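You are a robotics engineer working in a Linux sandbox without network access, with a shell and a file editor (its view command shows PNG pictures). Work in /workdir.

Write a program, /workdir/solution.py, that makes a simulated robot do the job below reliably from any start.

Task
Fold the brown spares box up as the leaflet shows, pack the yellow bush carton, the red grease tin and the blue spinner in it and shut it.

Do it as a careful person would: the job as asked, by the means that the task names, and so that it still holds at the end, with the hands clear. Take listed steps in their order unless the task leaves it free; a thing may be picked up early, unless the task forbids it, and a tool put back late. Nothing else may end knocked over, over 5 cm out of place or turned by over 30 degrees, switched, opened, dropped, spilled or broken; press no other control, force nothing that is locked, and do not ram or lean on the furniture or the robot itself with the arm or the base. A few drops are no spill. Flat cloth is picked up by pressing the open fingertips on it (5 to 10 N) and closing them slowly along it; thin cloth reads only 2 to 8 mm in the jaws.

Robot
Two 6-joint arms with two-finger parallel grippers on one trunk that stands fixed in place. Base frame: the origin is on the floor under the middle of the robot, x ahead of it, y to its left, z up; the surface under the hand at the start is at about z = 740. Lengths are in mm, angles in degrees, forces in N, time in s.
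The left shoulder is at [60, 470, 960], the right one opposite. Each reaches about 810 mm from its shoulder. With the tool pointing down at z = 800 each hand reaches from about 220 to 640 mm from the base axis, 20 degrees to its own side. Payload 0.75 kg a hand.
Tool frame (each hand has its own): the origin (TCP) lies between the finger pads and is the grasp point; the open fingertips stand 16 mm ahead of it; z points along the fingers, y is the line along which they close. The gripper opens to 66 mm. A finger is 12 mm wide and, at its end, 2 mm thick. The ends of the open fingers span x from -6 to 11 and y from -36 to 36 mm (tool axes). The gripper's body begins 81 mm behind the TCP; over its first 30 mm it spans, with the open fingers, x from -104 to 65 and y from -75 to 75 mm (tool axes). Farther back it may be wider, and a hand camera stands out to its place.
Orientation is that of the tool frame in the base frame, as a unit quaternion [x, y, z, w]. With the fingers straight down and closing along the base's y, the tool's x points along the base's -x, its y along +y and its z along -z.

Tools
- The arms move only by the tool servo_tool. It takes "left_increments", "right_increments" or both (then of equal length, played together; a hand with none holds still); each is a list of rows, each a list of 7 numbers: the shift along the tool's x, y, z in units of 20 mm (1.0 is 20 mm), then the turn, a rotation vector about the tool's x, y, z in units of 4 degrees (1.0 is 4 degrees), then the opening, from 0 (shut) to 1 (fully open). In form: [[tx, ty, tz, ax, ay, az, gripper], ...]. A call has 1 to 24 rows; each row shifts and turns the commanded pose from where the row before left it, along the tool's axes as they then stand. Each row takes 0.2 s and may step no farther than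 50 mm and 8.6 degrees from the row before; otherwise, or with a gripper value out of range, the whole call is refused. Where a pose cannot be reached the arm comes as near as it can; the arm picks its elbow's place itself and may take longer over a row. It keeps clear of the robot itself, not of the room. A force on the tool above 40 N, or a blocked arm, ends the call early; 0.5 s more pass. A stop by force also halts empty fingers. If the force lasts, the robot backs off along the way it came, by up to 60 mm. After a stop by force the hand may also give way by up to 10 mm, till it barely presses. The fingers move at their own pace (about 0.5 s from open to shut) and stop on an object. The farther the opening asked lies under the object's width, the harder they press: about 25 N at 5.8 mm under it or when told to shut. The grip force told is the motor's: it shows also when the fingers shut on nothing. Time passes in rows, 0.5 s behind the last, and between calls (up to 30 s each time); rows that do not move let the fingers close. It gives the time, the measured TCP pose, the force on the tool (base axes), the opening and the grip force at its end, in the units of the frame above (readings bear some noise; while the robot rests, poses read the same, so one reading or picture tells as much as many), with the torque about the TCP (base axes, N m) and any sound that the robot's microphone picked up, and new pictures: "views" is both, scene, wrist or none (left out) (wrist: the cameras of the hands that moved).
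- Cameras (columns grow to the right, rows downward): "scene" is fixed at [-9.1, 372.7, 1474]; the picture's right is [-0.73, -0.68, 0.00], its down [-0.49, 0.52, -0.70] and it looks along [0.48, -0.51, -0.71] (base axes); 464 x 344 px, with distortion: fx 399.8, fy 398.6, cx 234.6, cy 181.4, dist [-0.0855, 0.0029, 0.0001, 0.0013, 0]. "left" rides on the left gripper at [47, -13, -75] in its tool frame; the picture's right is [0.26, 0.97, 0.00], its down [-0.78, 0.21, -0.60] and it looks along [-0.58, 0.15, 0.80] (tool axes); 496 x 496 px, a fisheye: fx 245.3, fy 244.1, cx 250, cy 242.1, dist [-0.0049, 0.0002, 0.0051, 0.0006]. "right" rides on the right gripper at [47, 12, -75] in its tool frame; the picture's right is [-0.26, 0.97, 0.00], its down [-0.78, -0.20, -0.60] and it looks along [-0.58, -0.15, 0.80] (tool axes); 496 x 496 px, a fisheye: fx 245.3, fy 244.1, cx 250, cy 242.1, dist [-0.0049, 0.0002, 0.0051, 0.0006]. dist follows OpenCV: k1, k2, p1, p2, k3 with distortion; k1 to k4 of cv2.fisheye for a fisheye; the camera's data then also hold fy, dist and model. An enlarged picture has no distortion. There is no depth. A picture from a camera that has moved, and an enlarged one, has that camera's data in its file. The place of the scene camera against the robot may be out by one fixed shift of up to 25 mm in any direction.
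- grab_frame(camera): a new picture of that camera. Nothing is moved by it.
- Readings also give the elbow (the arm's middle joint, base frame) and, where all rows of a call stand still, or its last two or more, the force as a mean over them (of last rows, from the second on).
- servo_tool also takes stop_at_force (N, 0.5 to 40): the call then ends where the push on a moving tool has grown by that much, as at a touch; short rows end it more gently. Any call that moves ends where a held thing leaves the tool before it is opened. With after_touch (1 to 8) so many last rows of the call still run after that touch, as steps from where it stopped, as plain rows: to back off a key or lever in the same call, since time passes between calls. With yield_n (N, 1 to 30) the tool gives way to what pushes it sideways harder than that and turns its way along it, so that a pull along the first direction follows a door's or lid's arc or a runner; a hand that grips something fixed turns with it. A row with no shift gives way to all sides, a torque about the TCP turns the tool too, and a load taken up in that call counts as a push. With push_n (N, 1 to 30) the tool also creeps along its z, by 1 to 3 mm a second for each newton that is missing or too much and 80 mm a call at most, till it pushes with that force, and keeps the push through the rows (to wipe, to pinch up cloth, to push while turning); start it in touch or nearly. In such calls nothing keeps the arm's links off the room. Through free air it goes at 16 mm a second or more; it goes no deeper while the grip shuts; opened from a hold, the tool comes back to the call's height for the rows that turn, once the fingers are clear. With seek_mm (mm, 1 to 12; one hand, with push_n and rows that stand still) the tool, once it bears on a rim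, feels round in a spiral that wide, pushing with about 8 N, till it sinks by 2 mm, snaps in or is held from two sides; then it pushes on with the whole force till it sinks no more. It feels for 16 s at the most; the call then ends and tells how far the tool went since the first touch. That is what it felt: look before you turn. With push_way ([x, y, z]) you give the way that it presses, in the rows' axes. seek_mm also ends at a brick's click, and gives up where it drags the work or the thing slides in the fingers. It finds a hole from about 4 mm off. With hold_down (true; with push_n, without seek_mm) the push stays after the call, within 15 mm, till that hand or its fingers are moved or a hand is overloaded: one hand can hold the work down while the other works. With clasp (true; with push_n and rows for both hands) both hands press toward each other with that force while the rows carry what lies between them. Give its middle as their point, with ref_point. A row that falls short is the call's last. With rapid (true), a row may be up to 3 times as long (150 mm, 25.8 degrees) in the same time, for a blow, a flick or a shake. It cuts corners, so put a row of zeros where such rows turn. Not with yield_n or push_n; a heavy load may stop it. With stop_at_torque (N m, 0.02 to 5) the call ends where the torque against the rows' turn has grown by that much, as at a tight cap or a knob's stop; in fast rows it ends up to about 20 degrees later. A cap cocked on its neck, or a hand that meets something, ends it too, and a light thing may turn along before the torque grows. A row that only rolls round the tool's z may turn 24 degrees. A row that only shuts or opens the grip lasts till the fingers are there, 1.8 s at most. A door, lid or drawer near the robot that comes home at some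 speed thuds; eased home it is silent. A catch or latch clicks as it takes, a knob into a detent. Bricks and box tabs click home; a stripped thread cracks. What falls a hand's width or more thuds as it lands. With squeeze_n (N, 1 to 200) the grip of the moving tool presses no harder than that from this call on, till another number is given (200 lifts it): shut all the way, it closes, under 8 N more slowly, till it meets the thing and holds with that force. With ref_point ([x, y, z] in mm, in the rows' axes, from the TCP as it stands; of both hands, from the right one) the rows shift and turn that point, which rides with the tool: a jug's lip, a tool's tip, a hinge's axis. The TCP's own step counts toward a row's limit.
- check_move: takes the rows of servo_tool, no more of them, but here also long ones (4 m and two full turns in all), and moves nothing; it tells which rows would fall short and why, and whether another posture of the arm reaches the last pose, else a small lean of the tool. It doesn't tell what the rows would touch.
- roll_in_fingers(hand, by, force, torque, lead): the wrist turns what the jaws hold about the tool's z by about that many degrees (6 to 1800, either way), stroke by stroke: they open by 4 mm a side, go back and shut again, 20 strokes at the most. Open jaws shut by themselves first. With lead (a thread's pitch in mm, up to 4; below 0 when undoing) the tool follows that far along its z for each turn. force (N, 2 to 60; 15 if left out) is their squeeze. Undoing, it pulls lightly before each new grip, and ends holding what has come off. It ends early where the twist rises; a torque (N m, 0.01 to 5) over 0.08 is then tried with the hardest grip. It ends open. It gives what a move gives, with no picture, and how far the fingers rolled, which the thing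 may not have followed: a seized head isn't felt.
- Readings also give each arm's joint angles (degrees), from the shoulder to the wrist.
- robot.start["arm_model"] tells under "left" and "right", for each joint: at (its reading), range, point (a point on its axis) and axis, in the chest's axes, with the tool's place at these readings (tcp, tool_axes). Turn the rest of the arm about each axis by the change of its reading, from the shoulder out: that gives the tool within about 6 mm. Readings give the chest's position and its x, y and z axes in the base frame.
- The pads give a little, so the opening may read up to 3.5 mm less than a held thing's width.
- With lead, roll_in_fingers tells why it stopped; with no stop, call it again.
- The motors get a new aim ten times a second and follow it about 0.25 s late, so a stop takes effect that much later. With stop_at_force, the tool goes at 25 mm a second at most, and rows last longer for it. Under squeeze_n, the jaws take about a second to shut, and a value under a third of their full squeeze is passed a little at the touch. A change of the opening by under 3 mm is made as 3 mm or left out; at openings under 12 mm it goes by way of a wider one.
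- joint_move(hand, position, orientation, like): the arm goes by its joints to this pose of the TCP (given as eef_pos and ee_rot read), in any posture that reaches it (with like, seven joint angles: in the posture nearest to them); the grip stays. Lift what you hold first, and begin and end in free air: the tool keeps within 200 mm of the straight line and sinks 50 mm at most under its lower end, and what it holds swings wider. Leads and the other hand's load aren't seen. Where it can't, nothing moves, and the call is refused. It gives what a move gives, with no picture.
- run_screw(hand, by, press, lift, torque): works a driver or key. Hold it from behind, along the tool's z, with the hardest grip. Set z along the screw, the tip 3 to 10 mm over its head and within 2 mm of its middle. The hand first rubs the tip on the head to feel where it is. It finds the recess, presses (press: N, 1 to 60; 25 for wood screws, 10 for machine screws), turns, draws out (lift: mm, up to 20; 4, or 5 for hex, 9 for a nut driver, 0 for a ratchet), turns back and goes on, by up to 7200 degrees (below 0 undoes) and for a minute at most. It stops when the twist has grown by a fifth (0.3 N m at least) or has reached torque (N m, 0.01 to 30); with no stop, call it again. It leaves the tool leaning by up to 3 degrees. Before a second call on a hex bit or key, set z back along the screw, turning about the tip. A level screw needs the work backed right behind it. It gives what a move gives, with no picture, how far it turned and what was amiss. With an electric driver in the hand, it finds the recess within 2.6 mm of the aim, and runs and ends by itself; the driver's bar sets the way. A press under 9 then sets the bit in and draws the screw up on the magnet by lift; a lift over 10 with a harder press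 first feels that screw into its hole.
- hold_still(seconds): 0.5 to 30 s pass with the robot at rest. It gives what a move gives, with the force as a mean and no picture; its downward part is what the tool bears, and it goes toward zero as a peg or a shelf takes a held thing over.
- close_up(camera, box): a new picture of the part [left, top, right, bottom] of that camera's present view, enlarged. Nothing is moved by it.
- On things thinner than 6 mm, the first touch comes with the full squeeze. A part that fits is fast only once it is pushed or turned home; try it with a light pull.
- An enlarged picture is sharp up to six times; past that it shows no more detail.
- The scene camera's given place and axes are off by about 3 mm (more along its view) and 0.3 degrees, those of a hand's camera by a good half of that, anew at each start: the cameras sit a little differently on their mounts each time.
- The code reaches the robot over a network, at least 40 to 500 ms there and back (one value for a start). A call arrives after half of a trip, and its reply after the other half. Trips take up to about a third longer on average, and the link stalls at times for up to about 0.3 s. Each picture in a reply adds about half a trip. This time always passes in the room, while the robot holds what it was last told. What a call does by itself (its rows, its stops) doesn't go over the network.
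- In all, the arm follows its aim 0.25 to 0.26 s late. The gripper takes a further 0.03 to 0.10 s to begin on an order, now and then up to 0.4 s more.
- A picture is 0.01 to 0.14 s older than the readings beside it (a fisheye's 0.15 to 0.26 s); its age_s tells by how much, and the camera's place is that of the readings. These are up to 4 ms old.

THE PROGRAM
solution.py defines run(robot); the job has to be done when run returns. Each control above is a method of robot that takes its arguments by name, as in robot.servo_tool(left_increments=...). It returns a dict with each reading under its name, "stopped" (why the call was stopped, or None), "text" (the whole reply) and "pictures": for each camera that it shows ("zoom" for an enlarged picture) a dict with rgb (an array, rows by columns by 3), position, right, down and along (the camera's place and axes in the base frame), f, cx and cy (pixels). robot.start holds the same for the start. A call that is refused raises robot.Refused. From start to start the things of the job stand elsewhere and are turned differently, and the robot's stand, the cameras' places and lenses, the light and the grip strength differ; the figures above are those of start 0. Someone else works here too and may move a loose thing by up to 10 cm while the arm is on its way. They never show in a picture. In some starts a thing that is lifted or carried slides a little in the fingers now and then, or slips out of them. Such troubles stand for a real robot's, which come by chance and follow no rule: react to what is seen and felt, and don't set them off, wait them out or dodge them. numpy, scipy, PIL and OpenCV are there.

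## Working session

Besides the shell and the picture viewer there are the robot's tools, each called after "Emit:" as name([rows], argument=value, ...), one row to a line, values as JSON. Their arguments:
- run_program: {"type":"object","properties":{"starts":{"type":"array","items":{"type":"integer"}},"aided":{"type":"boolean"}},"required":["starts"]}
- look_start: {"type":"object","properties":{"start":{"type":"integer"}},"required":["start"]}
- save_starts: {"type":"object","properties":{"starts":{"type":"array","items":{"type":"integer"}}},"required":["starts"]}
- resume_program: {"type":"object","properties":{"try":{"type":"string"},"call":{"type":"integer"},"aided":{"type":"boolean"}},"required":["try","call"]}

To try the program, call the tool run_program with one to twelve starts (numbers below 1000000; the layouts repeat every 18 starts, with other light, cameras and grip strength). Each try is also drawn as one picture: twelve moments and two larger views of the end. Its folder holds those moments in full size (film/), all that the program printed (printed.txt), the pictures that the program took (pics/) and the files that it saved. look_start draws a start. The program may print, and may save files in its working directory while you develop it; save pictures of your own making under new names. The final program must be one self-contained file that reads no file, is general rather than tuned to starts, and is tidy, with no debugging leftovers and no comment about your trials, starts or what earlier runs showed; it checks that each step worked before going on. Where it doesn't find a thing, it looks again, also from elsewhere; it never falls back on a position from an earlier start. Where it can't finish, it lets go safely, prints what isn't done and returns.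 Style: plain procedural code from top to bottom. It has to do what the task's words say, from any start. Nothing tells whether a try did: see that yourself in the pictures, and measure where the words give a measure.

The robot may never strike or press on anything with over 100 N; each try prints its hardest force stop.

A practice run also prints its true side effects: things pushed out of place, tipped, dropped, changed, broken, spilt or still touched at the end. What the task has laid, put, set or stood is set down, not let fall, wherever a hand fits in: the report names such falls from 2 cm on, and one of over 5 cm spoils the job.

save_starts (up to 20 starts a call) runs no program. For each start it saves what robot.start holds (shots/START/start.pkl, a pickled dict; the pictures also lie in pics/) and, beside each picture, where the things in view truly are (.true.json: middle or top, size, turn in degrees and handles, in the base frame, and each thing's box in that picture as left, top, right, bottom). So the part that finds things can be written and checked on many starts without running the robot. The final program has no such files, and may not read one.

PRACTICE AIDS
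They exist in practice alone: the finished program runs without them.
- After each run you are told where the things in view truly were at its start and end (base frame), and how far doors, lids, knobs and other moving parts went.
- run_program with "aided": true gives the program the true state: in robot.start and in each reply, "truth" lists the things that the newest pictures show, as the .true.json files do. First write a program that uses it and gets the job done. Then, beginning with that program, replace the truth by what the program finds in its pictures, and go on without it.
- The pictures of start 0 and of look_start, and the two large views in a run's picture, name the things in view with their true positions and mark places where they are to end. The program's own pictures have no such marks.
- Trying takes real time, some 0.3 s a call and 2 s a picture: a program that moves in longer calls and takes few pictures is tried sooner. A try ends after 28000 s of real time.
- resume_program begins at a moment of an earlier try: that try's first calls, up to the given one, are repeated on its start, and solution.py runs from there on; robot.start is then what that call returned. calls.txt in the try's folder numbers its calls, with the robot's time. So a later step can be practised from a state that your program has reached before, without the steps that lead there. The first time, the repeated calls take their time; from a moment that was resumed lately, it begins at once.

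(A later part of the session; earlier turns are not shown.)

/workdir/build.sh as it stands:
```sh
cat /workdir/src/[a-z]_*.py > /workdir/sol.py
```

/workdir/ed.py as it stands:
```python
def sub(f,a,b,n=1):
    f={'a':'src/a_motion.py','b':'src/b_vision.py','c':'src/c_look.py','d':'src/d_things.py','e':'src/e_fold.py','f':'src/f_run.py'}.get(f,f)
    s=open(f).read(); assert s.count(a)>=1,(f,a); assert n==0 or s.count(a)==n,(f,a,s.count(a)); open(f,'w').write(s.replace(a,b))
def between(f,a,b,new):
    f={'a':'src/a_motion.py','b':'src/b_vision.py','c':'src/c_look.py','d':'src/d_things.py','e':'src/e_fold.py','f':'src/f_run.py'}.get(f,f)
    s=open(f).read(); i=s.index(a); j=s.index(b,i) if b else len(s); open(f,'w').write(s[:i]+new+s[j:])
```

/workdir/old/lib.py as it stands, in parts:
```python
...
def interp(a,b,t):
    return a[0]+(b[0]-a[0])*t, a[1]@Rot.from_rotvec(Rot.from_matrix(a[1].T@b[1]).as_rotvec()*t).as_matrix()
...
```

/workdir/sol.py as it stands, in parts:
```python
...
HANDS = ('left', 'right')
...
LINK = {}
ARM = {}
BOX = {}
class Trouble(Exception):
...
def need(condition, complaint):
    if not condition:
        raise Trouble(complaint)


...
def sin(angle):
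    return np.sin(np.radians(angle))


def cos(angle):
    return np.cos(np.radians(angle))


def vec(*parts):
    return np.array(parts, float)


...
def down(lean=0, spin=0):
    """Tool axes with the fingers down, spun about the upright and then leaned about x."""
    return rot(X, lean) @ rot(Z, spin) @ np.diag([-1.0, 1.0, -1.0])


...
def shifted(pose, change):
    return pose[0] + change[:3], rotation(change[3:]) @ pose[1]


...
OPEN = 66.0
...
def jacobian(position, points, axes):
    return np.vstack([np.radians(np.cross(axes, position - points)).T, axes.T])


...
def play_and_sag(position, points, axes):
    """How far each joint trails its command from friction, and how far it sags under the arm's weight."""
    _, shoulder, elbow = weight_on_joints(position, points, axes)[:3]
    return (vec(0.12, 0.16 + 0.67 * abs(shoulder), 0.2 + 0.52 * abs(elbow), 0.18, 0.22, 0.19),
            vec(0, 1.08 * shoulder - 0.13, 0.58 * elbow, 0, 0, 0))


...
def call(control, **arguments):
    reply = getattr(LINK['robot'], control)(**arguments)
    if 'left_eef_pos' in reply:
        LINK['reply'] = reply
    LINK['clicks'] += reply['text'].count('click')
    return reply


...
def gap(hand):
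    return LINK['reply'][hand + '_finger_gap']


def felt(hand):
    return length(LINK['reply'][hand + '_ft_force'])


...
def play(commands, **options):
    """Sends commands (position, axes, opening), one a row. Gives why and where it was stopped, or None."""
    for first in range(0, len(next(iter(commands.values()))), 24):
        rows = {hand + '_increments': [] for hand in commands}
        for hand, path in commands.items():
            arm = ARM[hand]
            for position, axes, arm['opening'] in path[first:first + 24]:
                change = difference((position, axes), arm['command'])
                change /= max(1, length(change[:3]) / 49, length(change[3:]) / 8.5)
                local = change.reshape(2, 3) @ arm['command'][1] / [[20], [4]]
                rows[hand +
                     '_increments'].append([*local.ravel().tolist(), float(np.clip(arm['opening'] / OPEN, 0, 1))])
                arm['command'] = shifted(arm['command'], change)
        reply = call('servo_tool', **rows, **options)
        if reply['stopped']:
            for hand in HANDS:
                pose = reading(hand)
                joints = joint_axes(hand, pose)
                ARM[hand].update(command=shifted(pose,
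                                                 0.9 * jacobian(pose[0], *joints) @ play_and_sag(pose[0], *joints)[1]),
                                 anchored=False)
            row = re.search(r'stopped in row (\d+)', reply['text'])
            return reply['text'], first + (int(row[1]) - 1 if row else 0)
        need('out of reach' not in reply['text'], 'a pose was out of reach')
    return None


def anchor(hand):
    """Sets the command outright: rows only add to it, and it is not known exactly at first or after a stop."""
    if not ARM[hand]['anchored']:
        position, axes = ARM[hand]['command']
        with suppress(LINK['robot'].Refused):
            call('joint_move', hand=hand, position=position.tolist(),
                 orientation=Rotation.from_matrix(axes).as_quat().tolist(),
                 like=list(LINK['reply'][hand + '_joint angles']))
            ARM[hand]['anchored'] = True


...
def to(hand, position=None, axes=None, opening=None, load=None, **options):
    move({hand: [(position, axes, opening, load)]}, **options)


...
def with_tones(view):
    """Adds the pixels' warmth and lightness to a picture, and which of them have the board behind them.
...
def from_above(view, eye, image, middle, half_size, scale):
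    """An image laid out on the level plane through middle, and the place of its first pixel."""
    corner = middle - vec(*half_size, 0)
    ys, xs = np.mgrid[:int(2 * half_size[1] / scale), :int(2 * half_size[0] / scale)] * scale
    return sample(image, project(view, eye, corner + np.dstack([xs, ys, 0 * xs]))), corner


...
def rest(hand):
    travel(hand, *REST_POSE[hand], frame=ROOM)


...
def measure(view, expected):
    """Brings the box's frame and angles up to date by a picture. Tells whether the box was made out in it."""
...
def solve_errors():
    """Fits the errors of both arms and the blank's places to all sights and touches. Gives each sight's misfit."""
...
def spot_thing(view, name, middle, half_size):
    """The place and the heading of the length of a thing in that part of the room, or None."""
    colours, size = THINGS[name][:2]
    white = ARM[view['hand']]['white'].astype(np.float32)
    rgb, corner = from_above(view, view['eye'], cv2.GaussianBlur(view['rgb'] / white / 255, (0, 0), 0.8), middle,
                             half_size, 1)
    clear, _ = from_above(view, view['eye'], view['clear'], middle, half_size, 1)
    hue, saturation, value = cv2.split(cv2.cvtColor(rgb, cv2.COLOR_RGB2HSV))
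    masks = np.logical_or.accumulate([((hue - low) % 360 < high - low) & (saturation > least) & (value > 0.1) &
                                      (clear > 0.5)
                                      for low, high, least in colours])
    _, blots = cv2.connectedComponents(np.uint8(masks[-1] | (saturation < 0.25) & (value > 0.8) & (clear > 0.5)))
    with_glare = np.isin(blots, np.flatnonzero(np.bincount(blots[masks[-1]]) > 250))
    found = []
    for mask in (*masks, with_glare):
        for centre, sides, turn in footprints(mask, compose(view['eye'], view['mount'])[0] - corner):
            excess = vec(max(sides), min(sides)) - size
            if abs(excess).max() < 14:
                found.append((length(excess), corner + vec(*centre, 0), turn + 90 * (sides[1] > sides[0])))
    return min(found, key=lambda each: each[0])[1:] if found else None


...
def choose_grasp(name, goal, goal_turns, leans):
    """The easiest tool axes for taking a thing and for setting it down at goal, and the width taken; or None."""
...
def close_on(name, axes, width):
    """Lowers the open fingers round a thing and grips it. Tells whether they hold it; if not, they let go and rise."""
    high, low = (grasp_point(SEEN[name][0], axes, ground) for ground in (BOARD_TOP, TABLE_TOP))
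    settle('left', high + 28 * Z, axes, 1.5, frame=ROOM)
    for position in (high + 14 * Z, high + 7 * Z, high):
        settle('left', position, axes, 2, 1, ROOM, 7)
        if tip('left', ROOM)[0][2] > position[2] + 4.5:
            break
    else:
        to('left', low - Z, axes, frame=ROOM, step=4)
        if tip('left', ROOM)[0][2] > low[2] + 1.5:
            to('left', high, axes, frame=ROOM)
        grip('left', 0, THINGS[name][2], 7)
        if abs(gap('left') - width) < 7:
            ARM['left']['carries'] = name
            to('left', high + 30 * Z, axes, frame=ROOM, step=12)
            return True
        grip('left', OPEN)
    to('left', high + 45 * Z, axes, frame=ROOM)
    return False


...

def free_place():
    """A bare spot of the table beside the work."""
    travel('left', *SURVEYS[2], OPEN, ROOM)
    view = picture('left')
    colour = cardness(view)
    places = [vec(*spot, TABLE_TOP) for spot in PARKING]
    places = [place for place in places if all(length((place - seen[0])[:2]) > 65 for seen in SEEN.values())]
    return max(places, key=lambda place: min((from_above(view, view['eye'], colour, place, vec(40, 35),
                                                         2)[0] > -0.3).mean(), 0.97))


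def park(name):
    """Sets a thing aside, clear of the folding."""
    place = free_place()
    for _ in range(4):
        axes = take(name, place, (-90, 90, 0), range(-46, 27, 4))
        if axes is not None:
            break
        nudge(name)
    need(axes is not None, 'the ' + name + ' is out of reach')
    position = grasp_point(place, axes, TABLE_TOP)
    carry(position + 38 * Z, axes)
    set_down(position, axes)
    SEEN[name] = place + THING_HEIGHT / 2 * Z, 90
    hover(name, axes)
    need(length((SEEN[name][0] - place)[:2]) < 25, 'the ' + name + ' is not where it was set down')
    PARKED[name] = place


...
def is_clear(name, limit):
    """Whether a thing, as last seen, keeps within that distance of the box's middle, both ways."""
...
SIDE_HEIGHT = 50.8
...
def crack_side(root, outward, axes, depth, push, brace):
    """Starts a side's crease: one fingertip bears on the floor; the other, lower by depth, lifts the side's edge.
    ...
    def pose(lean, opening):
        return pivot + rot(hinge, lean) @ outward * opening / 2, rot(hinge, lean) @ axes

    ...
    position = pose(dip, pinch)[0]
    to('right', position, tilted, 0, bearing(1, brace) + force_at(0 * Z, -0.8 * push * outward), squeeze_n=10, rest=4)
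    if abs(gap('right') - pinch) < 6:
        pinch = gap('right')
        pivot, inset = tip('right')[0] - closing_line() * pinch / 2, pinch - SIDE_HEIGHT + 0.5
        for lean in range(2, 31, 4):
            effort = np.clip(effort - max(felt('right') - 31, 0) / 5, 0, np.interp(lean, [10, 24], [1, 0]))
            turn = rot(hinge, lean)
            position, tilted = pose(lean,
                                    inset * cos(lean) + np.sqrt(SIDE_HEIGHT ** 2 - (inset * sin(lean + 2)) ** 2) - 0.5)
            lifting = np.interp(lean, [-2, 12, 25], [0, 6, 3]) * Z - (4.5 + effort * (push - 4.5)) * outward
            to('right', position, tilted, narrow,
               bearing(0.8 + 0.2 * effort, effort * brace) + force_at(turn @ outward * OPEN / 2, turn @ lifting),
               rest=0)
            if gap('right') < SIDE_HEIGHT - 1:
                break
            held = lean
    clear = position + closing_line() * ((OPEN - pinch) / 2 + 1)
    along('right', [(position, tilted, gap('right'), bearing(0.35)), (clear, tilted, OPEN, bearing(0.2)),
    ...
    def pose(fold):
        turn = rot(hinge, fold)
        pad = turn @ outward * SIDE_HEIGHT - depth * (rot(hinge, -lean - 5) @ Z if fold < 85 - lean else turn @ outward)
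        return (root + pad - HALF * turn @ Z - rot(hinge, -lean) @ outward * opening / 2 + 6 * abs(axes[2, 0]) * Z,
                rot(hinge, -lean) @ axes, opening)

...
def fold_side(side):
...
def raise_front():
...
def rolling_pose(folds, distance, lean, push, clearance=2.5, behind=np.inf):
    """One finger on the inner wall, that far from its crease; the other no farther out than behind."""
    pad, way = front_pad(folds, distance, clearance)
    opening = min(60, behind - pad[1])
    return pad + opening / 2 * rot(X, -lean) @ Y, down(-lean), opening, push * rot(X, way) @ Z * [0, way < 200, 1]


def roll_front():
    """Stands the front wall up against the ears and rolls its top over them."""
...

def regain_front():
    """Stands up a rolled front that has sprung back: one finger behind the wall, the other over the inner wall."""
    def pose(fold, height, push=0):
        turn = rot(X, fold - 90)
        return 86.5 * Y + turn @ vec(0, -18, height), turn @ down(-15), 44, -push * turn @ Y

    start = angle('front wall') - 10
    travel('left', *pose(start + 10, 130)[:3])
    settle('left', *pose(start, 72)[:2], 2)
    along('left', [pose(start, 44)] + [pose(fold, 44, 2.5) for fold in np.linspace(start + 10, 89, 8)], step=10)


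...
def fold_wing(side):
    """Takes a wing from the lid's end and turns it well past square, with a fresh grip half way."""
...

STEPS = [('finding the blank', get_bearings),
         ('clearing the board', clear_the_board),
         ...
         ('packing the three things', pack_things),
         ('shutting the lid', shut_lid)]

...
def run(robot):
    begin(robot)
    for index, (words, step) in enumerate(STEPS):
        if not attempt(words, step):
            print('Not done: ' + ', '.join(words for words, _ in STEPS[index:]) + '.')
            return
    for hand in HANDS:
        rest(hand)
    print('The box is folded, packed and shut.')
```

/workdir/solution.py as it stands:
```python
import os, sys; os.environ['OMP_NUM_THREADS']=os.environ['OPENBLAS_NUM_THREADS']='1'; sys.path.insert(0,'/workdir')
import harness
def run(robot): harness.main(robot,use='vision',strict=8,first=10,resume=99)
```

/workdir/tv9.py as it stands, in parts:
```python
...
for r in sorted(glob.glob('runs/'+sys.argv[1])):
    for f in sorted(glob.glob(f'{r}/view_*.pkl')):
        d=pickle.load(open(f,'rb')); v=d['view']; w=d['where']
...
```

```bash
cd /workdir; export OMP_NUM_THREADS=1; python3 - <<'E'
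from ed import *
between('a',"                rows[hand +\n","                arm['command'] = shifted(arm['command'], change)","""                share_open = float(np.clip(arm['opening'] / OPEN, 0, 1))
                rows[hand + '_increments'].append([*local.ravel().tolist(), share_open])
""")
between('a',"                ARM[hand].update(command=shifted(pose,","            row = re.search","""                sag = jacobian(pose[0], *joints) @ play_and_sag(pose[0], *joints)[1]
                ARM[hand].update(command=shifted(pose, 0.9 * sag), anchored=False)
""")
between('d',"    masks = np.logical_or.accumulate(","    _, blots =","""    lit = (value > 0.1) & (clear > 0.5)
    masks = np.logical_or.accumulate([((hue - low) % 360 < high - low) & (saturation > least) & lit
                                      for low, high, least in colours])
""")
between('d',"    return max(places, key=lambda place: min((from_above","def park(","""    need(places, 'there is no room to set a thing aside')
    bare = [(from_above(view, view['eye'], colour, place, vec(40, 35), 2)[0] > -0.3).mean() for place in places]
    return places[np.argmax(np.minimum(bare, 0.97))]


""")
between('e',"            position, tilted = pose(lean,\n","            lifting =","""            span = inset * cos(lean) + np.sqrt(SIDE_HEIGHT ** 2 - (inset * sin(lean + 2)) ** 2)
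            position, tilted = pose(lean, span - 0.5)
""")
between('e',"        to('left',\n           *rolling_pose((90, top, 12)","\n\ndef regain_front","""        distance, lean = np.interp(top, [30, 90], [38, 30]), np.interp(top, [14, 80], [20, 0])
        to('left', *rolling_pose((90, top, 12), distance, lean, 3.5))
""")
sub('f',"""STEPS = [(""","""def withdraw():
    for hand in HANDS:
        rest(hand)


STEPS = [(""")
sub('f',"""         ('shutting the lid', shut_lid)]""","""         ('shutting the lid', shut_lid),
         ('moving the hands clear', withdraw)]""")
sub('f',"""    for hand in HANDS:
        rest(hand)
    print('The box""","""    print('The box""")
E
sh build.sh; awk 'length>120{print FNR":"$0}' sol.py
cat > same.py <<'E'
"""old and new program give the same calls and results on saved states, with a stand-in robot"""
import pickle,types,glob,copy,re,numpy as np
from scipy.spatial.transform import Rotation
def load(f):
    m=types.ModuleType('m'); exec(compile(open(f).read(),f,'exec'),m.__dict__); return m
R='runs/099_start112'
V=[pickle.load(open(f,'rb')) for f in sorted(glob.glob(R+'/view_*.pkl'))]
def trial(m):
    out=[]
    def state(k):
        for s,v in pickle.load(open(f'{R}/state_{k}.pkl','rb'))[0].items():
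            x=getattr(m,s); x.clear(); x.update(v) if isinstance(x,dict) else x.extend(v)
    def view(d): return m.with_tones({**d['view'],'clear':d['view']['clear'].astype(np.float32)})
    state(3); out+=[m.solve_errors()]
    for d in V[30::9]:
        m.BOX.update(frame=d['frame'],angles=dict(d['angles'])); v=view(d)
        if 'look' in d['where']: out+=[float(m.measure(v,{})),m.BOX['frame'][0],list(m.BOX['angles'].values())]
        for n in m.THINGS: s=m.spot_thing(v,n,m.vec(400,150,756),m.vec(200,300)); out+=[[0] if s is None else np.r_[s[0],s[1]]]
    state(9)
    for n in m.THINGS:
        g=m.choose_grasp(n,m.vec(380,0,751),[-90],[-16]); out+=[[0] if g is None else np.r_[g[0].ravel(),g[1].ravel()],[m.is_clear(n,l) for l in range(200,600,10)]]
    class Robot:
        Refused=KeyError
        def __getattr__(s,c):
            def f(**k):
                for h in m.HANDS:
                    if h+'_increments' in k: out.append(np.ravel(k[h+'_increments']))
                return reply(s.stop.pop() if s.stop and c=='servo_tool' else None)
            return f
    def reply(stop=None):
        r={'text':'stopped in row 1: left the tool' if stop else '','stopped':stop}
        for h in m.HANDS:
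            p,a=m.ARM[h]['command']; r.update({h+'_eef_pos':p,h+'_ee_rot':Rotation.from_matrix(a).as_quat(),h+'_finger_gap':60.,h+'_ft_force':[20,20,17],h+'_joint angles':[0]*7})
        return r
    rb=Robot(); rb.stop=['x']; m.need=lambda *a:None; m.look=lambda *a:None
    fp=next(d for d in V if 'free_place' in d['where']); m.picture=lambda h:view(fp)
    for k,f in((1,lambda:out.append(m.free_place())),(3,lambda:m.crack_side(m.vec(-81.5,-45,0),-m.X,m.down(8,-90),2.4,9,5)),(5,lambda:(m.raise_front(),m.roll_front())),(7,m.fold_back),(8,lambda:m.fold_wing(-1)),(10,m.guide_tuck)):
        state(k); m.LINK.update(robot=rb,reply=reply(),clicks=0); f()
    for s in(1,-1):
        state(3); m.LINK.update(reply=reply()); m.crack_side=lambda *a:out.append(np.r_[a[0],a[2].ravel(),a[3:]]) or 20; m.sweep_side=lambda *a:None
        try: m.fold_side(s)
        except m.Trouble: pass
    return np.concatenate([np.ravel(o) for o in out]).astype(float)
a,b=trial(load('old/sol_100.py')),trial(load('sol.py')); print(a.shape,b.shape,abs(a-b).max())
E
time python3 same.py; tail -32 sol.py
```

```text
                'lid is up': False, 'board': None})
    for store in (SIGHTS, TOUCHES, PLACES, SEEN, PARKED):
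        store.clear()
    for hand in HANDS:
        ARM[hand] = {'command': reading(hand), 'anchored': False, 'opening': OPEN, 'load': np.zeros(6), 'carries': None,
                     'errors': np.zeros(len(ERROR_SPREAD))}


def attempt(words, step):
    """Does a step, and again if it goes wrong. Tells whether it worked."""
    for _ in range(6 if step in (clear_the_board, pack_things) else 4):
        try:
            step()
            return True
        except (Trouble, LINK['robot'].Refused) as trouble:
            print(f'While {words}: {trouble}.')
        for _ in range(3):
            try:
                let_go()
                break
            except (Trouble, LINK['robot'].Refused) as trouble:
                print(f'While letting go: {trouble}.')
    return False


def run(robot):
    begin(robot)
    for index, (words, step) in enumerate(STEPS):
        if not attempt(words, step):
            print('Not done: ' + ', '.join(words for words, _ in STEPS[index:]) + '.')
            return
    print('The box is folded, packed and shut.')Traceback (most recent call last):
  File "/workdir/same.py", line 44, in <module>
    a,b=trial(load('old/sol_100.py')),trial(load('sol.py')); print(a.shape,b.shape,abs(a-b).max())
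        ~~~~~^^^^^^^^^^^^^^^^^^^^^^^^
  File "/workdir/same.py", line 38, in trial
    state(k); m.LINK.update(robot=rb,reply=reply(),clicks=0); f()
                                                              ~^^
  File "old/sol_100.py", line 1788, in guide_tuck
    raise Trouble('the tuck flap did not go in behind the front wall')
m.Trouble: the tuck flap did not go in behind the front wall

real	0m4.768s
user	0m3.629s
sys	0m0.512s
```

```bash
cd /workdir; export OMP_NUM_THREADS=1; python3 - <<'E'
s=open('same.py').read()
s=s.replace("state(k); m.LINK.update(robot=rb,reply=reply(),clicks=0); f()","state(k); m.LINK.update(robot=rb,reply=reply(),clicks=0)\n        with m.suppress(m.Trouble): f()")
open('same.py','w').write(s)
E
python3 same.py && cp sol.py solution.py && cp -r src old/src_101 && python3 -c "import solution; print(len(solution.STEPS))"; grep -n -E "open\(|pickle|truth|harness|import " solution.py
```

```text
(5576,) (5576,) 2.4758753496493703e-17
12
7:import re
8:from contextlib import suppress
10:import cv2
11:import numpy as np
12:from scipy.optimize import least_squares
13:from scipy.spatial.transform import Rotation
```

Emit:
run_program(starts=[200,201,202,203,204,205,206,207,208,209,210,211])

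```text
start 200: the program ran to its end; ended at 1591 s after 887 calls; force stops 0; side effects: none; picture: runs/101_start200/film.png
truly, at the start (base frame, mm): brown spares box middle [493.0, -263.0, 749.0], turned -180.0 degrees; yellow bush carton middle [503.0, -4.0, 758.0], turned 1.0 degrees; brown spares box inside top [493.0, -265.0, 751.0], turned -180.0 degrees; red grease tin middle [467.0, 133.0, 758.0], turned 124.0 degrees; blue spinner middle [300.0, 8.0, 758.0], turned 158.0 degrees; brown spares box right front ear middle [385.0, -152.0, 749.0], turned to -0.0 degrees (shut 90.0, open 0.0); brown spares box right side middle [386.0, -264.0, 749.0], turned to -0.0 degrees (shut 90.0, open 0.0); black work board middle [449.0, -239.0, 744.0], turned -88.0 degrees; brown spares box front wall middle [492.0, -151.0, 749.0], turned to -0.0 degrees (shut 90.0, open 0.0); brown spares box wall top middle [492.0, -122.0, 749.0], turned to -0.0 degrees (shut 90.0, open 0.0); brown spares box inner wall middle [492.0, -94.0, 749.0], turned to -0.0 degrees (shut 90.0, open 0.0); brown spares box right back ear middle [387.0, -376.0, 749.0], turned to 0.0 degrees (shut 90.0, open 0.0); purple plug middle [543.0, 241.0, 746.0], turned 90.0 degrees; red plug middle [543.0, 283.0, 746.0], turned 90.0 degrees; brown spares box back wall middle [494.0, -376.0, 749.0], turned to -0.0 degrees (shut 90.0, open 0.0); brown spares box left front ear middle [599.0, -150.0, 749.0], turned to -0.0 degrees (shut 90.0, open 0.0)
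truly, at the end (base frame, mm): brown spares box middle [387.0, -2.0, 749.0], turned 179.0 degrees; yellow bush carton middle [360.0, 20.0, 761.0], turned 89.0 degrees; brown spares box inside top [387.0, -4.0, 751.0], turned 179.0 degrees; red grease tin middle [361.0, -40.0, 761.0], turned 123.0 degrees; blue spinner middle [413.0, -8.0, 761.0], turned 163.0 degrees; brown spares box wall top middle [388.0, 82.0, 801.0], turned to 88.6 degrees (shut 90.0, open 0.0); brown spares box right front ear middle [336.0, 82.0, 775.0], turned to 89.6 degrees (shut 90.0, open 0.0); white plug middle [543.0, 325.0, 746.0], turned 90.0 degrees; brown spares box front wall middle [388.0, 85.0, 775.0], turned to 89.4 degrees (shut 90.0, open 0.0); red plug middle [543.0, 283.0, 746.0], turned 90.0 degrees; brown spares box lid flap middle [388.0, 73.0, 782.0], turned to 88.1 degrees (shut 90.0, open 0.0); purple plug middle [543.0, 241.0, 746.0], turned 90.0 degrees; black work board middle [448.0, -238.0, 744.0], turned -88.0 degrees; brown spares box lid middle [387.0, -9.0, 802.0], turned to 91.5 degrees (shut 90.0, open 0.0); brown spares box right lid wing middle [311.0, -4.0, 782.0], turned to 92.7 degrees (shut 90.0, open 0.0); brown spares box right side middle [305.0, -1.0, 775.0], turned to 89.2 degrees (shut 90.0, open 0.0)
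truly, parts that move: brown spares box right front ear turns from 90 (shut) to 0 (open) degrees: -0 at the start, -29.6 to 148.8 on the way, 89.6 at the end; brown spares box right side turns from 90 (shut) to 0 (open) degrees: -0 at the start, -0 to 147.2 on the way, 89.2 at the end; brown spares box front wall turns from 90 (shut) to 0 (open) degrees: -0 at the start, -0 to 90.6 on the way, 89.4 at the end; brown spares box wall top turns from 90 (shut) to 0 (open) degrees: -0 at the start, -0 to 97.9 on the way, 88.6 at the end; brown spares box inner wall turns from 90 (shut) to 0 (open) degrees: -0 at the start, -0 to 109.2 on the way, 90.6 at the end; brown spares box right back ear turns from 90 (shut) to 0 (open) degrees: 0 at the start, -29.5 to 148.7 on the way, 89.4 at the end; brown spares box back wall turns from 90 (shut) to 0 (open) degrees: -0 at the start, -1.7 to 88.1 on the way, 87.6 at the end; brown spares box left front ear turns from 90 (shut) to 0 (open) degrees: -0 at the start, -16.7 to 148.7 on the way, 89.6 at the end
The box is folded, packed and shut.

start 201: the program ran to its end; ended at 1346 s after 818 calls; force stops 0; side effects: none; picture: runs/101_start201/film.png
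truly, at the start (base frame, mm): brown spares box middle [456.0, -78.0, 749.0], turned 180.0 degrees; yellow bush carton middle [607.0, 166.0, 758.0], turned 176.0 degrees; brown spares box inside top [456.0, -79.0, 751.0], turned 180.0 degrees; red grease tin middle [542.0, 184.0, 758.0], turned 178.0 degrees; blue spinner middle [352.0, 223.0, 758.0], turned 139.0 degrees; brown spares box right front ear middle [350.0, 35.0, 749.0], turned to -0.0 degrees (shut 90.0, open 0.0); brown spares box right side middle [349.0, -77.0, 749.0], turned to -0.0 degrees (shut 90.0, open 0.0); brown spares box inner wall middle [457.0, 92.0, 749.0], turned to 0.0 degrees (shut 90.0, open 0.0); brown spares box wall top middle [457.0, 64.0, 749.0], turned to -0.0 degrees (shut 90.0, open 0.0); brown spares box right back ear middle [349.0, -189.0, 749.0], turned to 0.0 degrees (shut 90.0, open 0.0); brown spares box front wall middle [457.0, 35.0, 749.0], turned to -0.0 degrees (shut 90.0, open 0.0); black work board middle [456.0, -124.0, 744.0], turned -90.0 degrees; brown spares box back wall middle [456.0, -190.0, 749.0], turned to -0.0 degrees (shut 90.0, open 0.0); brown spares box right lid wing middle [359.0, -300.0, 749.0], turned to 0.0 degrees (shut 90.0, open 0.0); brown spares box left front ear middle [564.0, 35.0, 749.0], turned to -0.0 degrees (shut 90.0, open 0.0); purple plug middle [543.0, 341.0, 746.0], turned 90.0 degrees
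truly, at the end (base frame, mm): brown spares box middle [384.0, 0.0, 749.0], turned 178.0 degrees; yellow bush carton middle [356.0, 24.0, 761.0], turned -92.0 degrees; brown spares box inside top [384.0, -2.0, 751.0], turned 178.0 degrees; red grease tin middle [355.0, -36.0, 761.0], turned 146.0 degrees; blue spinner middle [411.0, -4.0, 761.0], turned 135.0 degrees; brown spares box wall top middle [387.0, 83.0, 801.0], turned to 88.5 degrees (shut 90.0, open 0.0); brown spares box right front ear middle [335.0, 85.0, 775.0], turned to 89.6 degrees (shut 90.0, open 0.0); purple plug middle [543.0, 341.0, 746.0], turned 90.0 degrees; brown spares box front wall middle [387.0, 86.0, 775.0], turned to 89.4 degrees (shut 90.0, open 0.0); red plug middle [543.0, 383.0, 746.0], turned 90.0 degrees; brown spares box lid flap middle [387.0, 75.0, 784.0], turned to 88.5 degrees (shut 90.0, open 0.0); white plug middle [543.0, 425.0, 746.0], turned 90.0 degrees; brown spares box lid middle [383.0, -8.0, 803.0], turned to 90.9 degrees (shut 90.0, open 0.0); brown spares box right lid wing middle [308.0, 0.0, 783.0], turned to 93.2 degrees (shut 90.0, open 0.0); brown spares box right side middle [302.0, 3.0, 775.0], turned to 89.4 degrees (shut 90.0, open 0.0); brown spares box back wall middle [380.0, -88.0, 775.0], turned to 87.4 degrees (shut 90.0, open 0.0)
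truly, parts that move: brown spares box right front ear turns from 90 (shut) to 0 (open) degrees: -0 at the start, -26.5 to 148.7 on the way, 89.6 at the end; brown spares box right side turns from 90 (shut) to 0 (open) degrees: -0 at the start, -0 to 145.7 on the way, 89.4 at the end; brown spares box inner wall turns from 90 (shut) to 0 (open) degrees: 0 at the start, 0 to 107.8 on the way, 90.7 at the end; brown spares box wall top turns from 90 (shut) to 0 (open) degrees: -0 at the start, -0 to 98 on the way, 88.5 at the end; brown spares box right back ear turns from 90 (shut) to 0 (open) degrees: 0 at the start, -26.5 to 148.8 on the way, 89.4 at the end; brown spares box front wall turns from 90 (shut) to 0 (open) degrees: -0 at the start, -0 to 90.7 on the way, 89.4 at the end; brown spares box back wall turns from 90 (shut) to 0 (open) degrees: -0 at the start, -1.7 to 88.4 on the way, 87.4 at the end; brown spares box right lid wing turns from 90 (shut) to 0 (open) degrees: 0 at the start, 0 to 156.6 on the way, 93.2 at the end
The box is folded, packed and shut.

start 202: the program ran to its end; ended at 1413 s after 836 calls; force stops 0; side effects: none; picture: runs/101_start202/film.png
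truly, at the start (base frame, mm): brown spares box middle [457.0, -78.0, 749.0], turned 179.0 degrees; yellow bush carton middle [623.0, 227.0, 758.0], turned 3.0 degrees; brown spares box inside top [457.0, -79.0, 751.0], turned 179.0 degrees; red grease tin middle [438.0, 184.0, 758.0], turned 123.0 degrees; blue spinner middle [319.0, 104.0, 758.0], turned 116.0 degrees; brown spares box right side middle [350.0, -77.0, 749.0], turned to -0.0 degrees (shut 90.0, open 0.0); brown spares box right front ear middle [351.0, 36.0, 749.0], turned to -0.0 degrees (shut 90.0, open 0.0); brown spares box right back ear middle [349.0, -189.0, 749.0], turned to 0.0 degrees (shut 90.0, open 0.0); brown spares box inner wall middle [458.0, 92.0, 749.0], turned to 0.0 degrees (shut 90.0, open 0.0); brown spares box wall top middle [458.0, 63.0, 749.0], turned to -0.0 degrees (shut 90.0, open 0.0); brown spares box front wall middle [458.0, 35.0, 749.0], turned to -0.0 degrees (shut 90.0, open 0.0); black work board middle [456.0, -124.0, 744.0], turned -91.0 degrees; brown spares box back wall middle [456.0, -190.0, 749.0], turned to -0.0 degrees (shut 90.0, open 0.0); purple plug middle [543.0, 341.0, 746.0], turned 90.0 degrees; brown spares box right lid wing middle [358.0, -299.0, 749.0], turned to 0.0 degrees (shut 90.0, open 0.0); red plug middle [543.0, 383.0, 746.0], turned 90.0 degrees
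truly, at the end (base frame, mm): brown spares box middle [370.0, -1.0, 749.0], turned 177.0 degrees; yellow bush carton middle [344.0, 23.0, 761.0], turned -93.0 degrees; brown spares box inside top [370.0, -3.0, 751.0], turned 177.0 degrees; red grease tin middle [343.0, -38.0, 761.0], turned 118.0 degrees; blue spinner middle [399.0, -6.0, 761.0], turned 113.0 degrees; brown spares box wall top middle [374.0, 83.0, 801.0], turned to 86.0 degrees (shut 90.0, open 0.0); brown spares box right front ear middle [321.0, 85.0, 775.0], turned to 89.6 degrees (shut 90.0, open 0.0); brown spares box front wall middle [374.0, 86.0, 775.0], turned to 89.5 degrees (shut 90.0, open 0.0); brown spares box lid flap middle [373.0, 74.0, 783.0], turned to 88.5 degrees (shut 90.0, open 0.0); brown spares box inner wall middle [373.0, 79.0, 776.0], turned to 93.2 degrees (shut 90.0, open 0.0); purple plug middle [543.0, 341.0, 746.0], turned 90.0 degrees; red plug middle [543.0, 383.0, 746.0], turned 90.0 degrees; white plug middle [543.0, 425.0, 746.0], turned 90.0 degrees; brown spares box lid middle [369.0, -8.0, 802.0], turned to 91.0 degrees (shut 90.0, open 0.0); brown spares box right lid wing middle [294.0, -1.0, 783.0], turned to 92.8 degrees (shut 90.0, open 0.0); brown spares box right side middle [288.0, 3.0, 775.0], turned to 89.1 degrees (shut 90.0, open 0.0)
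truly, parts that move: brown spares box right side turns from 90 (shut) to 0 (open) degrees: -0 at the start, -0 to 143.6 on the way, 89.1 at the end; brown spares box right front ear turns from 90 (shut) to 0 (open) degrees: -0 at the start, -20.9 to 148.9 on the way, 89.6 at the end; brown spares box right back ear turns from 90 (shut) to 0 (open) degrees: 0 at the start, -20.8 to 149.5 on the way, 89.4 at the end; brown spares box inner wall turns from 90 (shut) to 0 (open) degrees: 0 at the start, 0 to 107.2 on the way, 93.2 at the end; brown spares box wall top turns from 90 (shut) to 0 (open) degrees: -0 at the start, -0 to 97.4 on the way, 86 at the end; brown spares box front wall turns from 90 (shut) to 0 (open) degrees: -0 at the start, -0 to 91.3 on the way, 89.5 at the end; brown spares box back wall turns from 90 (shut) to 0 (open) degrees: -0 at the start, -1.7 to 87.7 on the way, 87.7 at the end; brown spares box right lid wing turns from 90 (shut) to 0 (open) degrees: 0 at the start, 0 to 156.7 on the way, 92.8 at the end
While packing the three things: a thing slipped out of the fingers.
The box is folded, packed and shut.

start 203: the program ran to its end; ended at 1379 s after 810 calls; force stops 0; side effects: none; picture: runs/101_start203/film.png
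truly, at the start (base frame, mm): brown spares box middle [398.0, -147.0, 749.0], turned 179.0 degrees; yellow bush carton middle [379.0, 84.0, 758.0], turned 4.0 degrees; brown spares box inside top [398.0, -149.0, 751.0], turned 179.0 degrees; red grease tin middle [523.0, 62.0, 758.0], turned -131.0 degrees; blue spinner middle [372.0, 201.0, 757.0], turned 38.0 degrees; brown spares box right side middle [291.0, -145.0, 749.0], turned to -0.0 degrees (shut 90.0, open 0.0); brown spares box inner wall middle [401.0, 22.0, 749.0], turned to 0.0 degrees (shut 90.0, open 0.0); brown spares box wall top middle [401.0, -6.0, 749.0], turned to 0.0 degrees (shut 90.0, open 0.0); brown spares box right front ear middle [293.0, -33.0, 749.0], turned to -0.0 degrees (shut 90.0, open 0.0); brown spares box front wall middle [400.0, -35.0, 749.0], turned to -0.0 degrees (shut 90.0, open 0.0); black work board middle [397.0, -194.0, 744.0], turned -91.0 degrees; brown spares box right back ear middle [288.0, -257.0, 749.0], turned to 0.0 degrees (shut 90.0, open 0.0); brown spares box back wall middle [395.0, -260.0, 749.0], turned to -0.0 degrees (shut 90.0, open 0.0); brown spares box left side middle [505.0, -150.0, 749.0], turned to -0.0 degrees (shut 90.0, open 0.0); brown spares box left front ear middle [507.0, -37.0, 749.0], turned to -0.0 degrees (shut 90.0, open 0.0); brown spares box left back ear middle [502.0, -261.0, 749.0], turned to 0.0 degrees (shut 90.0, open 0.0)
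truly, at the end (base frame, mm): brown spares box middle [383.0, -5.0, 749.0], turned 179.0 degrees; yellow bush carton middle [353.0, 20.0, 761.0], turned -90.0 degrees; brown spares box inside top [383.0, -6.0, 751.0], turned 179.0 degrees; red grease tin middle [357.0, -41.0, 761.0], turned 18.0 degrees; blue spinner middle [409.0, -6.0, 761.0], turned 40.0 degrees; red plug middle [493.0, 333.0, 746.0], turned 90.0 degrees; purple plug middle [493.0, 291.0, 746.0], turned 90.0 degrees; brown spares box wall top middle [384.0, 79.0, 800.0], turned to 94.1 degrees (shut 90.0, open 0.0); brown spares box right front ear middle [331.0, 79.0, 775.0], turned to 89.6 degrees (shut 90.0, open 0.0); brown spares box front wall middle [384.0, 82.0, 775.0], turned to 89.5 degrees (shut 90.0, open 0.0); brown spares box lid flap middle [383.0, 71.0, 783.0], turned to 88.2 degrees (shut 90.0, open 0.0); brown spares box inner wall middle [383.0, 75.0, 775.0], turned to 85.1 degrees (shut 90.0, open 0.0); black work board middle [396.0, -193.0, 744.0], turned -91.0 degrees; red lead middle [612.0, 333.0, 743.0]; white lead middle [612.0, 375.0, 743.0]; purple lead middle [612.0, 290.0, 743.0]
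truly, parts that move: brown spares box right side turns from 90 (shut) to 0 (open) degrees: -0 at the start, -0 to 147.4 on the way, 89.8 at the end; brown spares box inner wall turns from 90 (shut) to 0 (open) degrees: 0 at the start, 0 to 107.7 on the way, 85.1 at the end; brown spares box wall top turns from 90 (shut) to 0 (open) degrees: 0 at the start, 0 to 98 on the way, 94.1 at the end; brown spares box right front ear turns from 90 (shut) to 0 (open) degrees: -0 at the start, -30.4 to 148.8 on the way, 89.6 at the end; brown spares box front wall turns from 90 (shut) to 0 (open) degrees: -0 at the start, -0 to 90.9 on the way, 89.5 at the end; brown spares box right back ear turns from 90 (shut) to 0 (open) degrees: 0 at the start, -30.4 to 148.6 on the way, 89.4 at the end; brown spares box back wall turns from 90 (shut) to 0 (open) degrees: -0 at the start, -1.7 to 88.6 on the way, 87.4 at the end; brown spares box left side turns from 90 (shut) to 0 (open) degrees: -0 at the start, -0 to 142.4 on the way, 91.4 at the end
The box is folded, packed and shut.

start 204: the program ran to its end; ended at 1486 s after 801 calls; force stops 0; side effects: none; picture: runs/101_start204/film.png
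truly, at the start (base frame, mm): brown spares box middle [418.0, -44.0, 749.0], turned 179.0 degrees; yellow bush carton middle [287.0, 175.0, 758.0], turned 8.0 degrees; brown spares box inside top [418.0, -46.0, 751.0], turned 179.0 degrees; red grease tin middle [419.0, 208.0, 758.0], turned 13.0 degrees; blue spinner middle [423.0, 275.0, 758.0], turned -170.0 degrees; brown spares box inner wall middle [421.0, 126.0, 749.0], turned to 0.0 degrees (shut 90.0, open 0.0); purple plug middle [493.0, 391.0, 746.0], turned 90.0 degrees; brown spares box wall top middle [421.0, 97.0, 749.0], turned to -0.0 degrees (shut 90.0, open 0.0); brown spares box right side middle [311.0, -42.0, 749.0], turned to -0.0 degrees (shut 90.0, open 0.0); red plug middle [493.0, 433.0, 746.0], turned 90.0 degrees; brown spares box front wall middle [420.0, 68.0, 749.0], turned to -0.0 degrees (shut 90.0, open 0.0); brown spares box right front ear middle [313.0, 71.0, 749.0], turned to -0.0 degrees (shut 90.0, open 0.0); brown spares box right back ear middle [309.0, -153.0, 749.0], turned to 0.0 degrees (shut 90.0, open 0.0); black work board middle [417.0, -91.0, 744.0], turned -91.0 degrees; brown spares box back wall middle [416.0, -156.0, 749.0], turned to -0.0 degrees (shut 90.0, open 0.0); brown spares box left front ear middle [527.0, 67.0, 749.0], turned to -0.0 degrees (shut 90.0, open 0.0)
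truly, at the end (base frame, mm): brown spares box middle [385.0, 8.0, 749.0], turned 176.0 degrees; yellow bush carton middle [360.0, 33.0, 761.0], turned -94.0 degrees; brown spares box inside top [385.0, 6.0, 751.0], turned 176.0 degrees; red grease tin middle [355.0, -23.0, 761.0], turned 7.0 degrees; blue spinner middle [411.0, 2.0, 761.0], turned -174.0 degrees; brown spares box wall top middle [391.0, 91.0, 800.0], turned to 94.2 degrees (shut 90.0, open 0.0); red plug middle [493.0, 433.0, 746.0], turned 90.0 degrees; brown spares box right front ear middle [339.0, 95.0, 775.0], turned to 89.6 degrees (shut 90.0, open 0.0); brown spares box front wall middle [391.0, 95.0, 775.0], turned to 89.5 degrees (shut 90.0, open 0.0); brown spares box lid flap middle [390.0, 83.0, 785.0], turned to 88.7 degrees (shut 90.0, open 0.0); brown spares box inner wall middle [391.0, 88.0, 775.0], turned to 85.0 degrees (shut 90.0, open 0.0); white plug middle [493.0, 475.0, 746.0], turned 90.0 degrees; brown spares box right lid wing middle [309.0, 10.0, 784.0], turned to 93.2 degrees (shut 90.0, open 0.0); brown spares box lid middle [384.0, 1.0, 803.0], turned to 90.7 degrees (shut 90.0, open 0.0); brown spares box right side middle [303.0, 14.0, 775.0], turned to 89.8 degrees (shut 90.0, open 0.0); brown spares box back wall middle [378.0, -79.0, 775.0], turned to 87.4 degrees (shut 90.0, open 0.0)
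truly, parts that move: brown spares box inner wall turns from 90 (shut) to 0 (open) degrees: 0 at the start, 0 to 109.1 on the way, 85 at the end; brown spares box wall top turns from 90 (shut) to 0 (open) degrees: -0 at the start, -0 to 97.5 on the way, 94.2 at the end; brown spares box right side turns from 90 (shut) to 0 (open) degrees: -0 at the start, -0 to 146.1 on the way, 89.8 at the end; brown spares box front wall turns from 90 (shut) to 0 (open) degrees: -0 at the start, -0 to 90.6 on the way, 89.5 at the end; brown spares box right front ear turns from 90 (shut) to 0 (open) degrees: -0 at the start, -27.7 to 148.8 on the way, 89.6 at the end; brown spares box right back ear turns from 90 (shut) to 0 (open) degrees: 0 at the start, -27.6 to 148.9 on the way, 89.4 at the end; brown spares box back wall turns from 90 (shut) to 0 (open) degrees: -0 at the start, -1.8 to 88.4 on the way, 87.4 at the end; brown spares box left front ear turns from 90 (shut) to 0 (open) degrees: -0 at the start, -16.1 to 149.2 on the way, 89.6 at the end
The box is folded, packed and shut.

start 205: the program ran to its end; ended at 1538 s after 937 calls; force stops 0; side effects: none; picture: runs/101_start205/film.png
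truly, at the start (base frame, mm): brown spares box middle [412.0, -138.0, 749.0], turned 179.0 degrees; yellow bush carton middle [554.0, 187.0, 758.0], turned 159.0 degrees; brown spares box inside top [412.0, -139.0, 751.0], turned 179.0 degrees; red grease tin middle [396.0, 172.0, 758.0], turned 46.0 degrees; blue spinner middle [527.0, 52.0, 758.0], turned -45.0 degrees; purple plug middle [493.0, 291.0, 746.0], turned 90.0 degrees; brown spares box inner wall middle [415.0, 32.0, 749.0], turned to 0.0 degrees (shut 90.0, open 0.0); red plug middle [493.0, 333.0, 746.0], turned 90.0 degrees; brown spares box right side middle [305.0, -136.0, 749.0], turned to -0.0 degrees (shut 90.0, open 0.0); brown spares box wall top middle [414.0, 3.0, 749.0], turned to -0.0 degrees (shut 90.0, open 0.0); brown spares box right front ear middle [307.0, -23.0, 749.0], turned to -0.0 degrees (shut 90.0, open 0.0); white plug middle [493.0, 375.0, 746.0], turned 90.0 degrees; brown spares box right back ear middle [303.0, -248.0, 749.0], turned to 0.0 degrees (shut 90.0, open 0.0); brown spares box front wall middle [414.0, -25.0, 749.0], turned to -0.0 degrees (shut 90.0, open 0.0); black work board middle [411.0, -184.0, 744.0], turned -91.0 degrees; purple lead middle [612.0, 290.0, 743.0]
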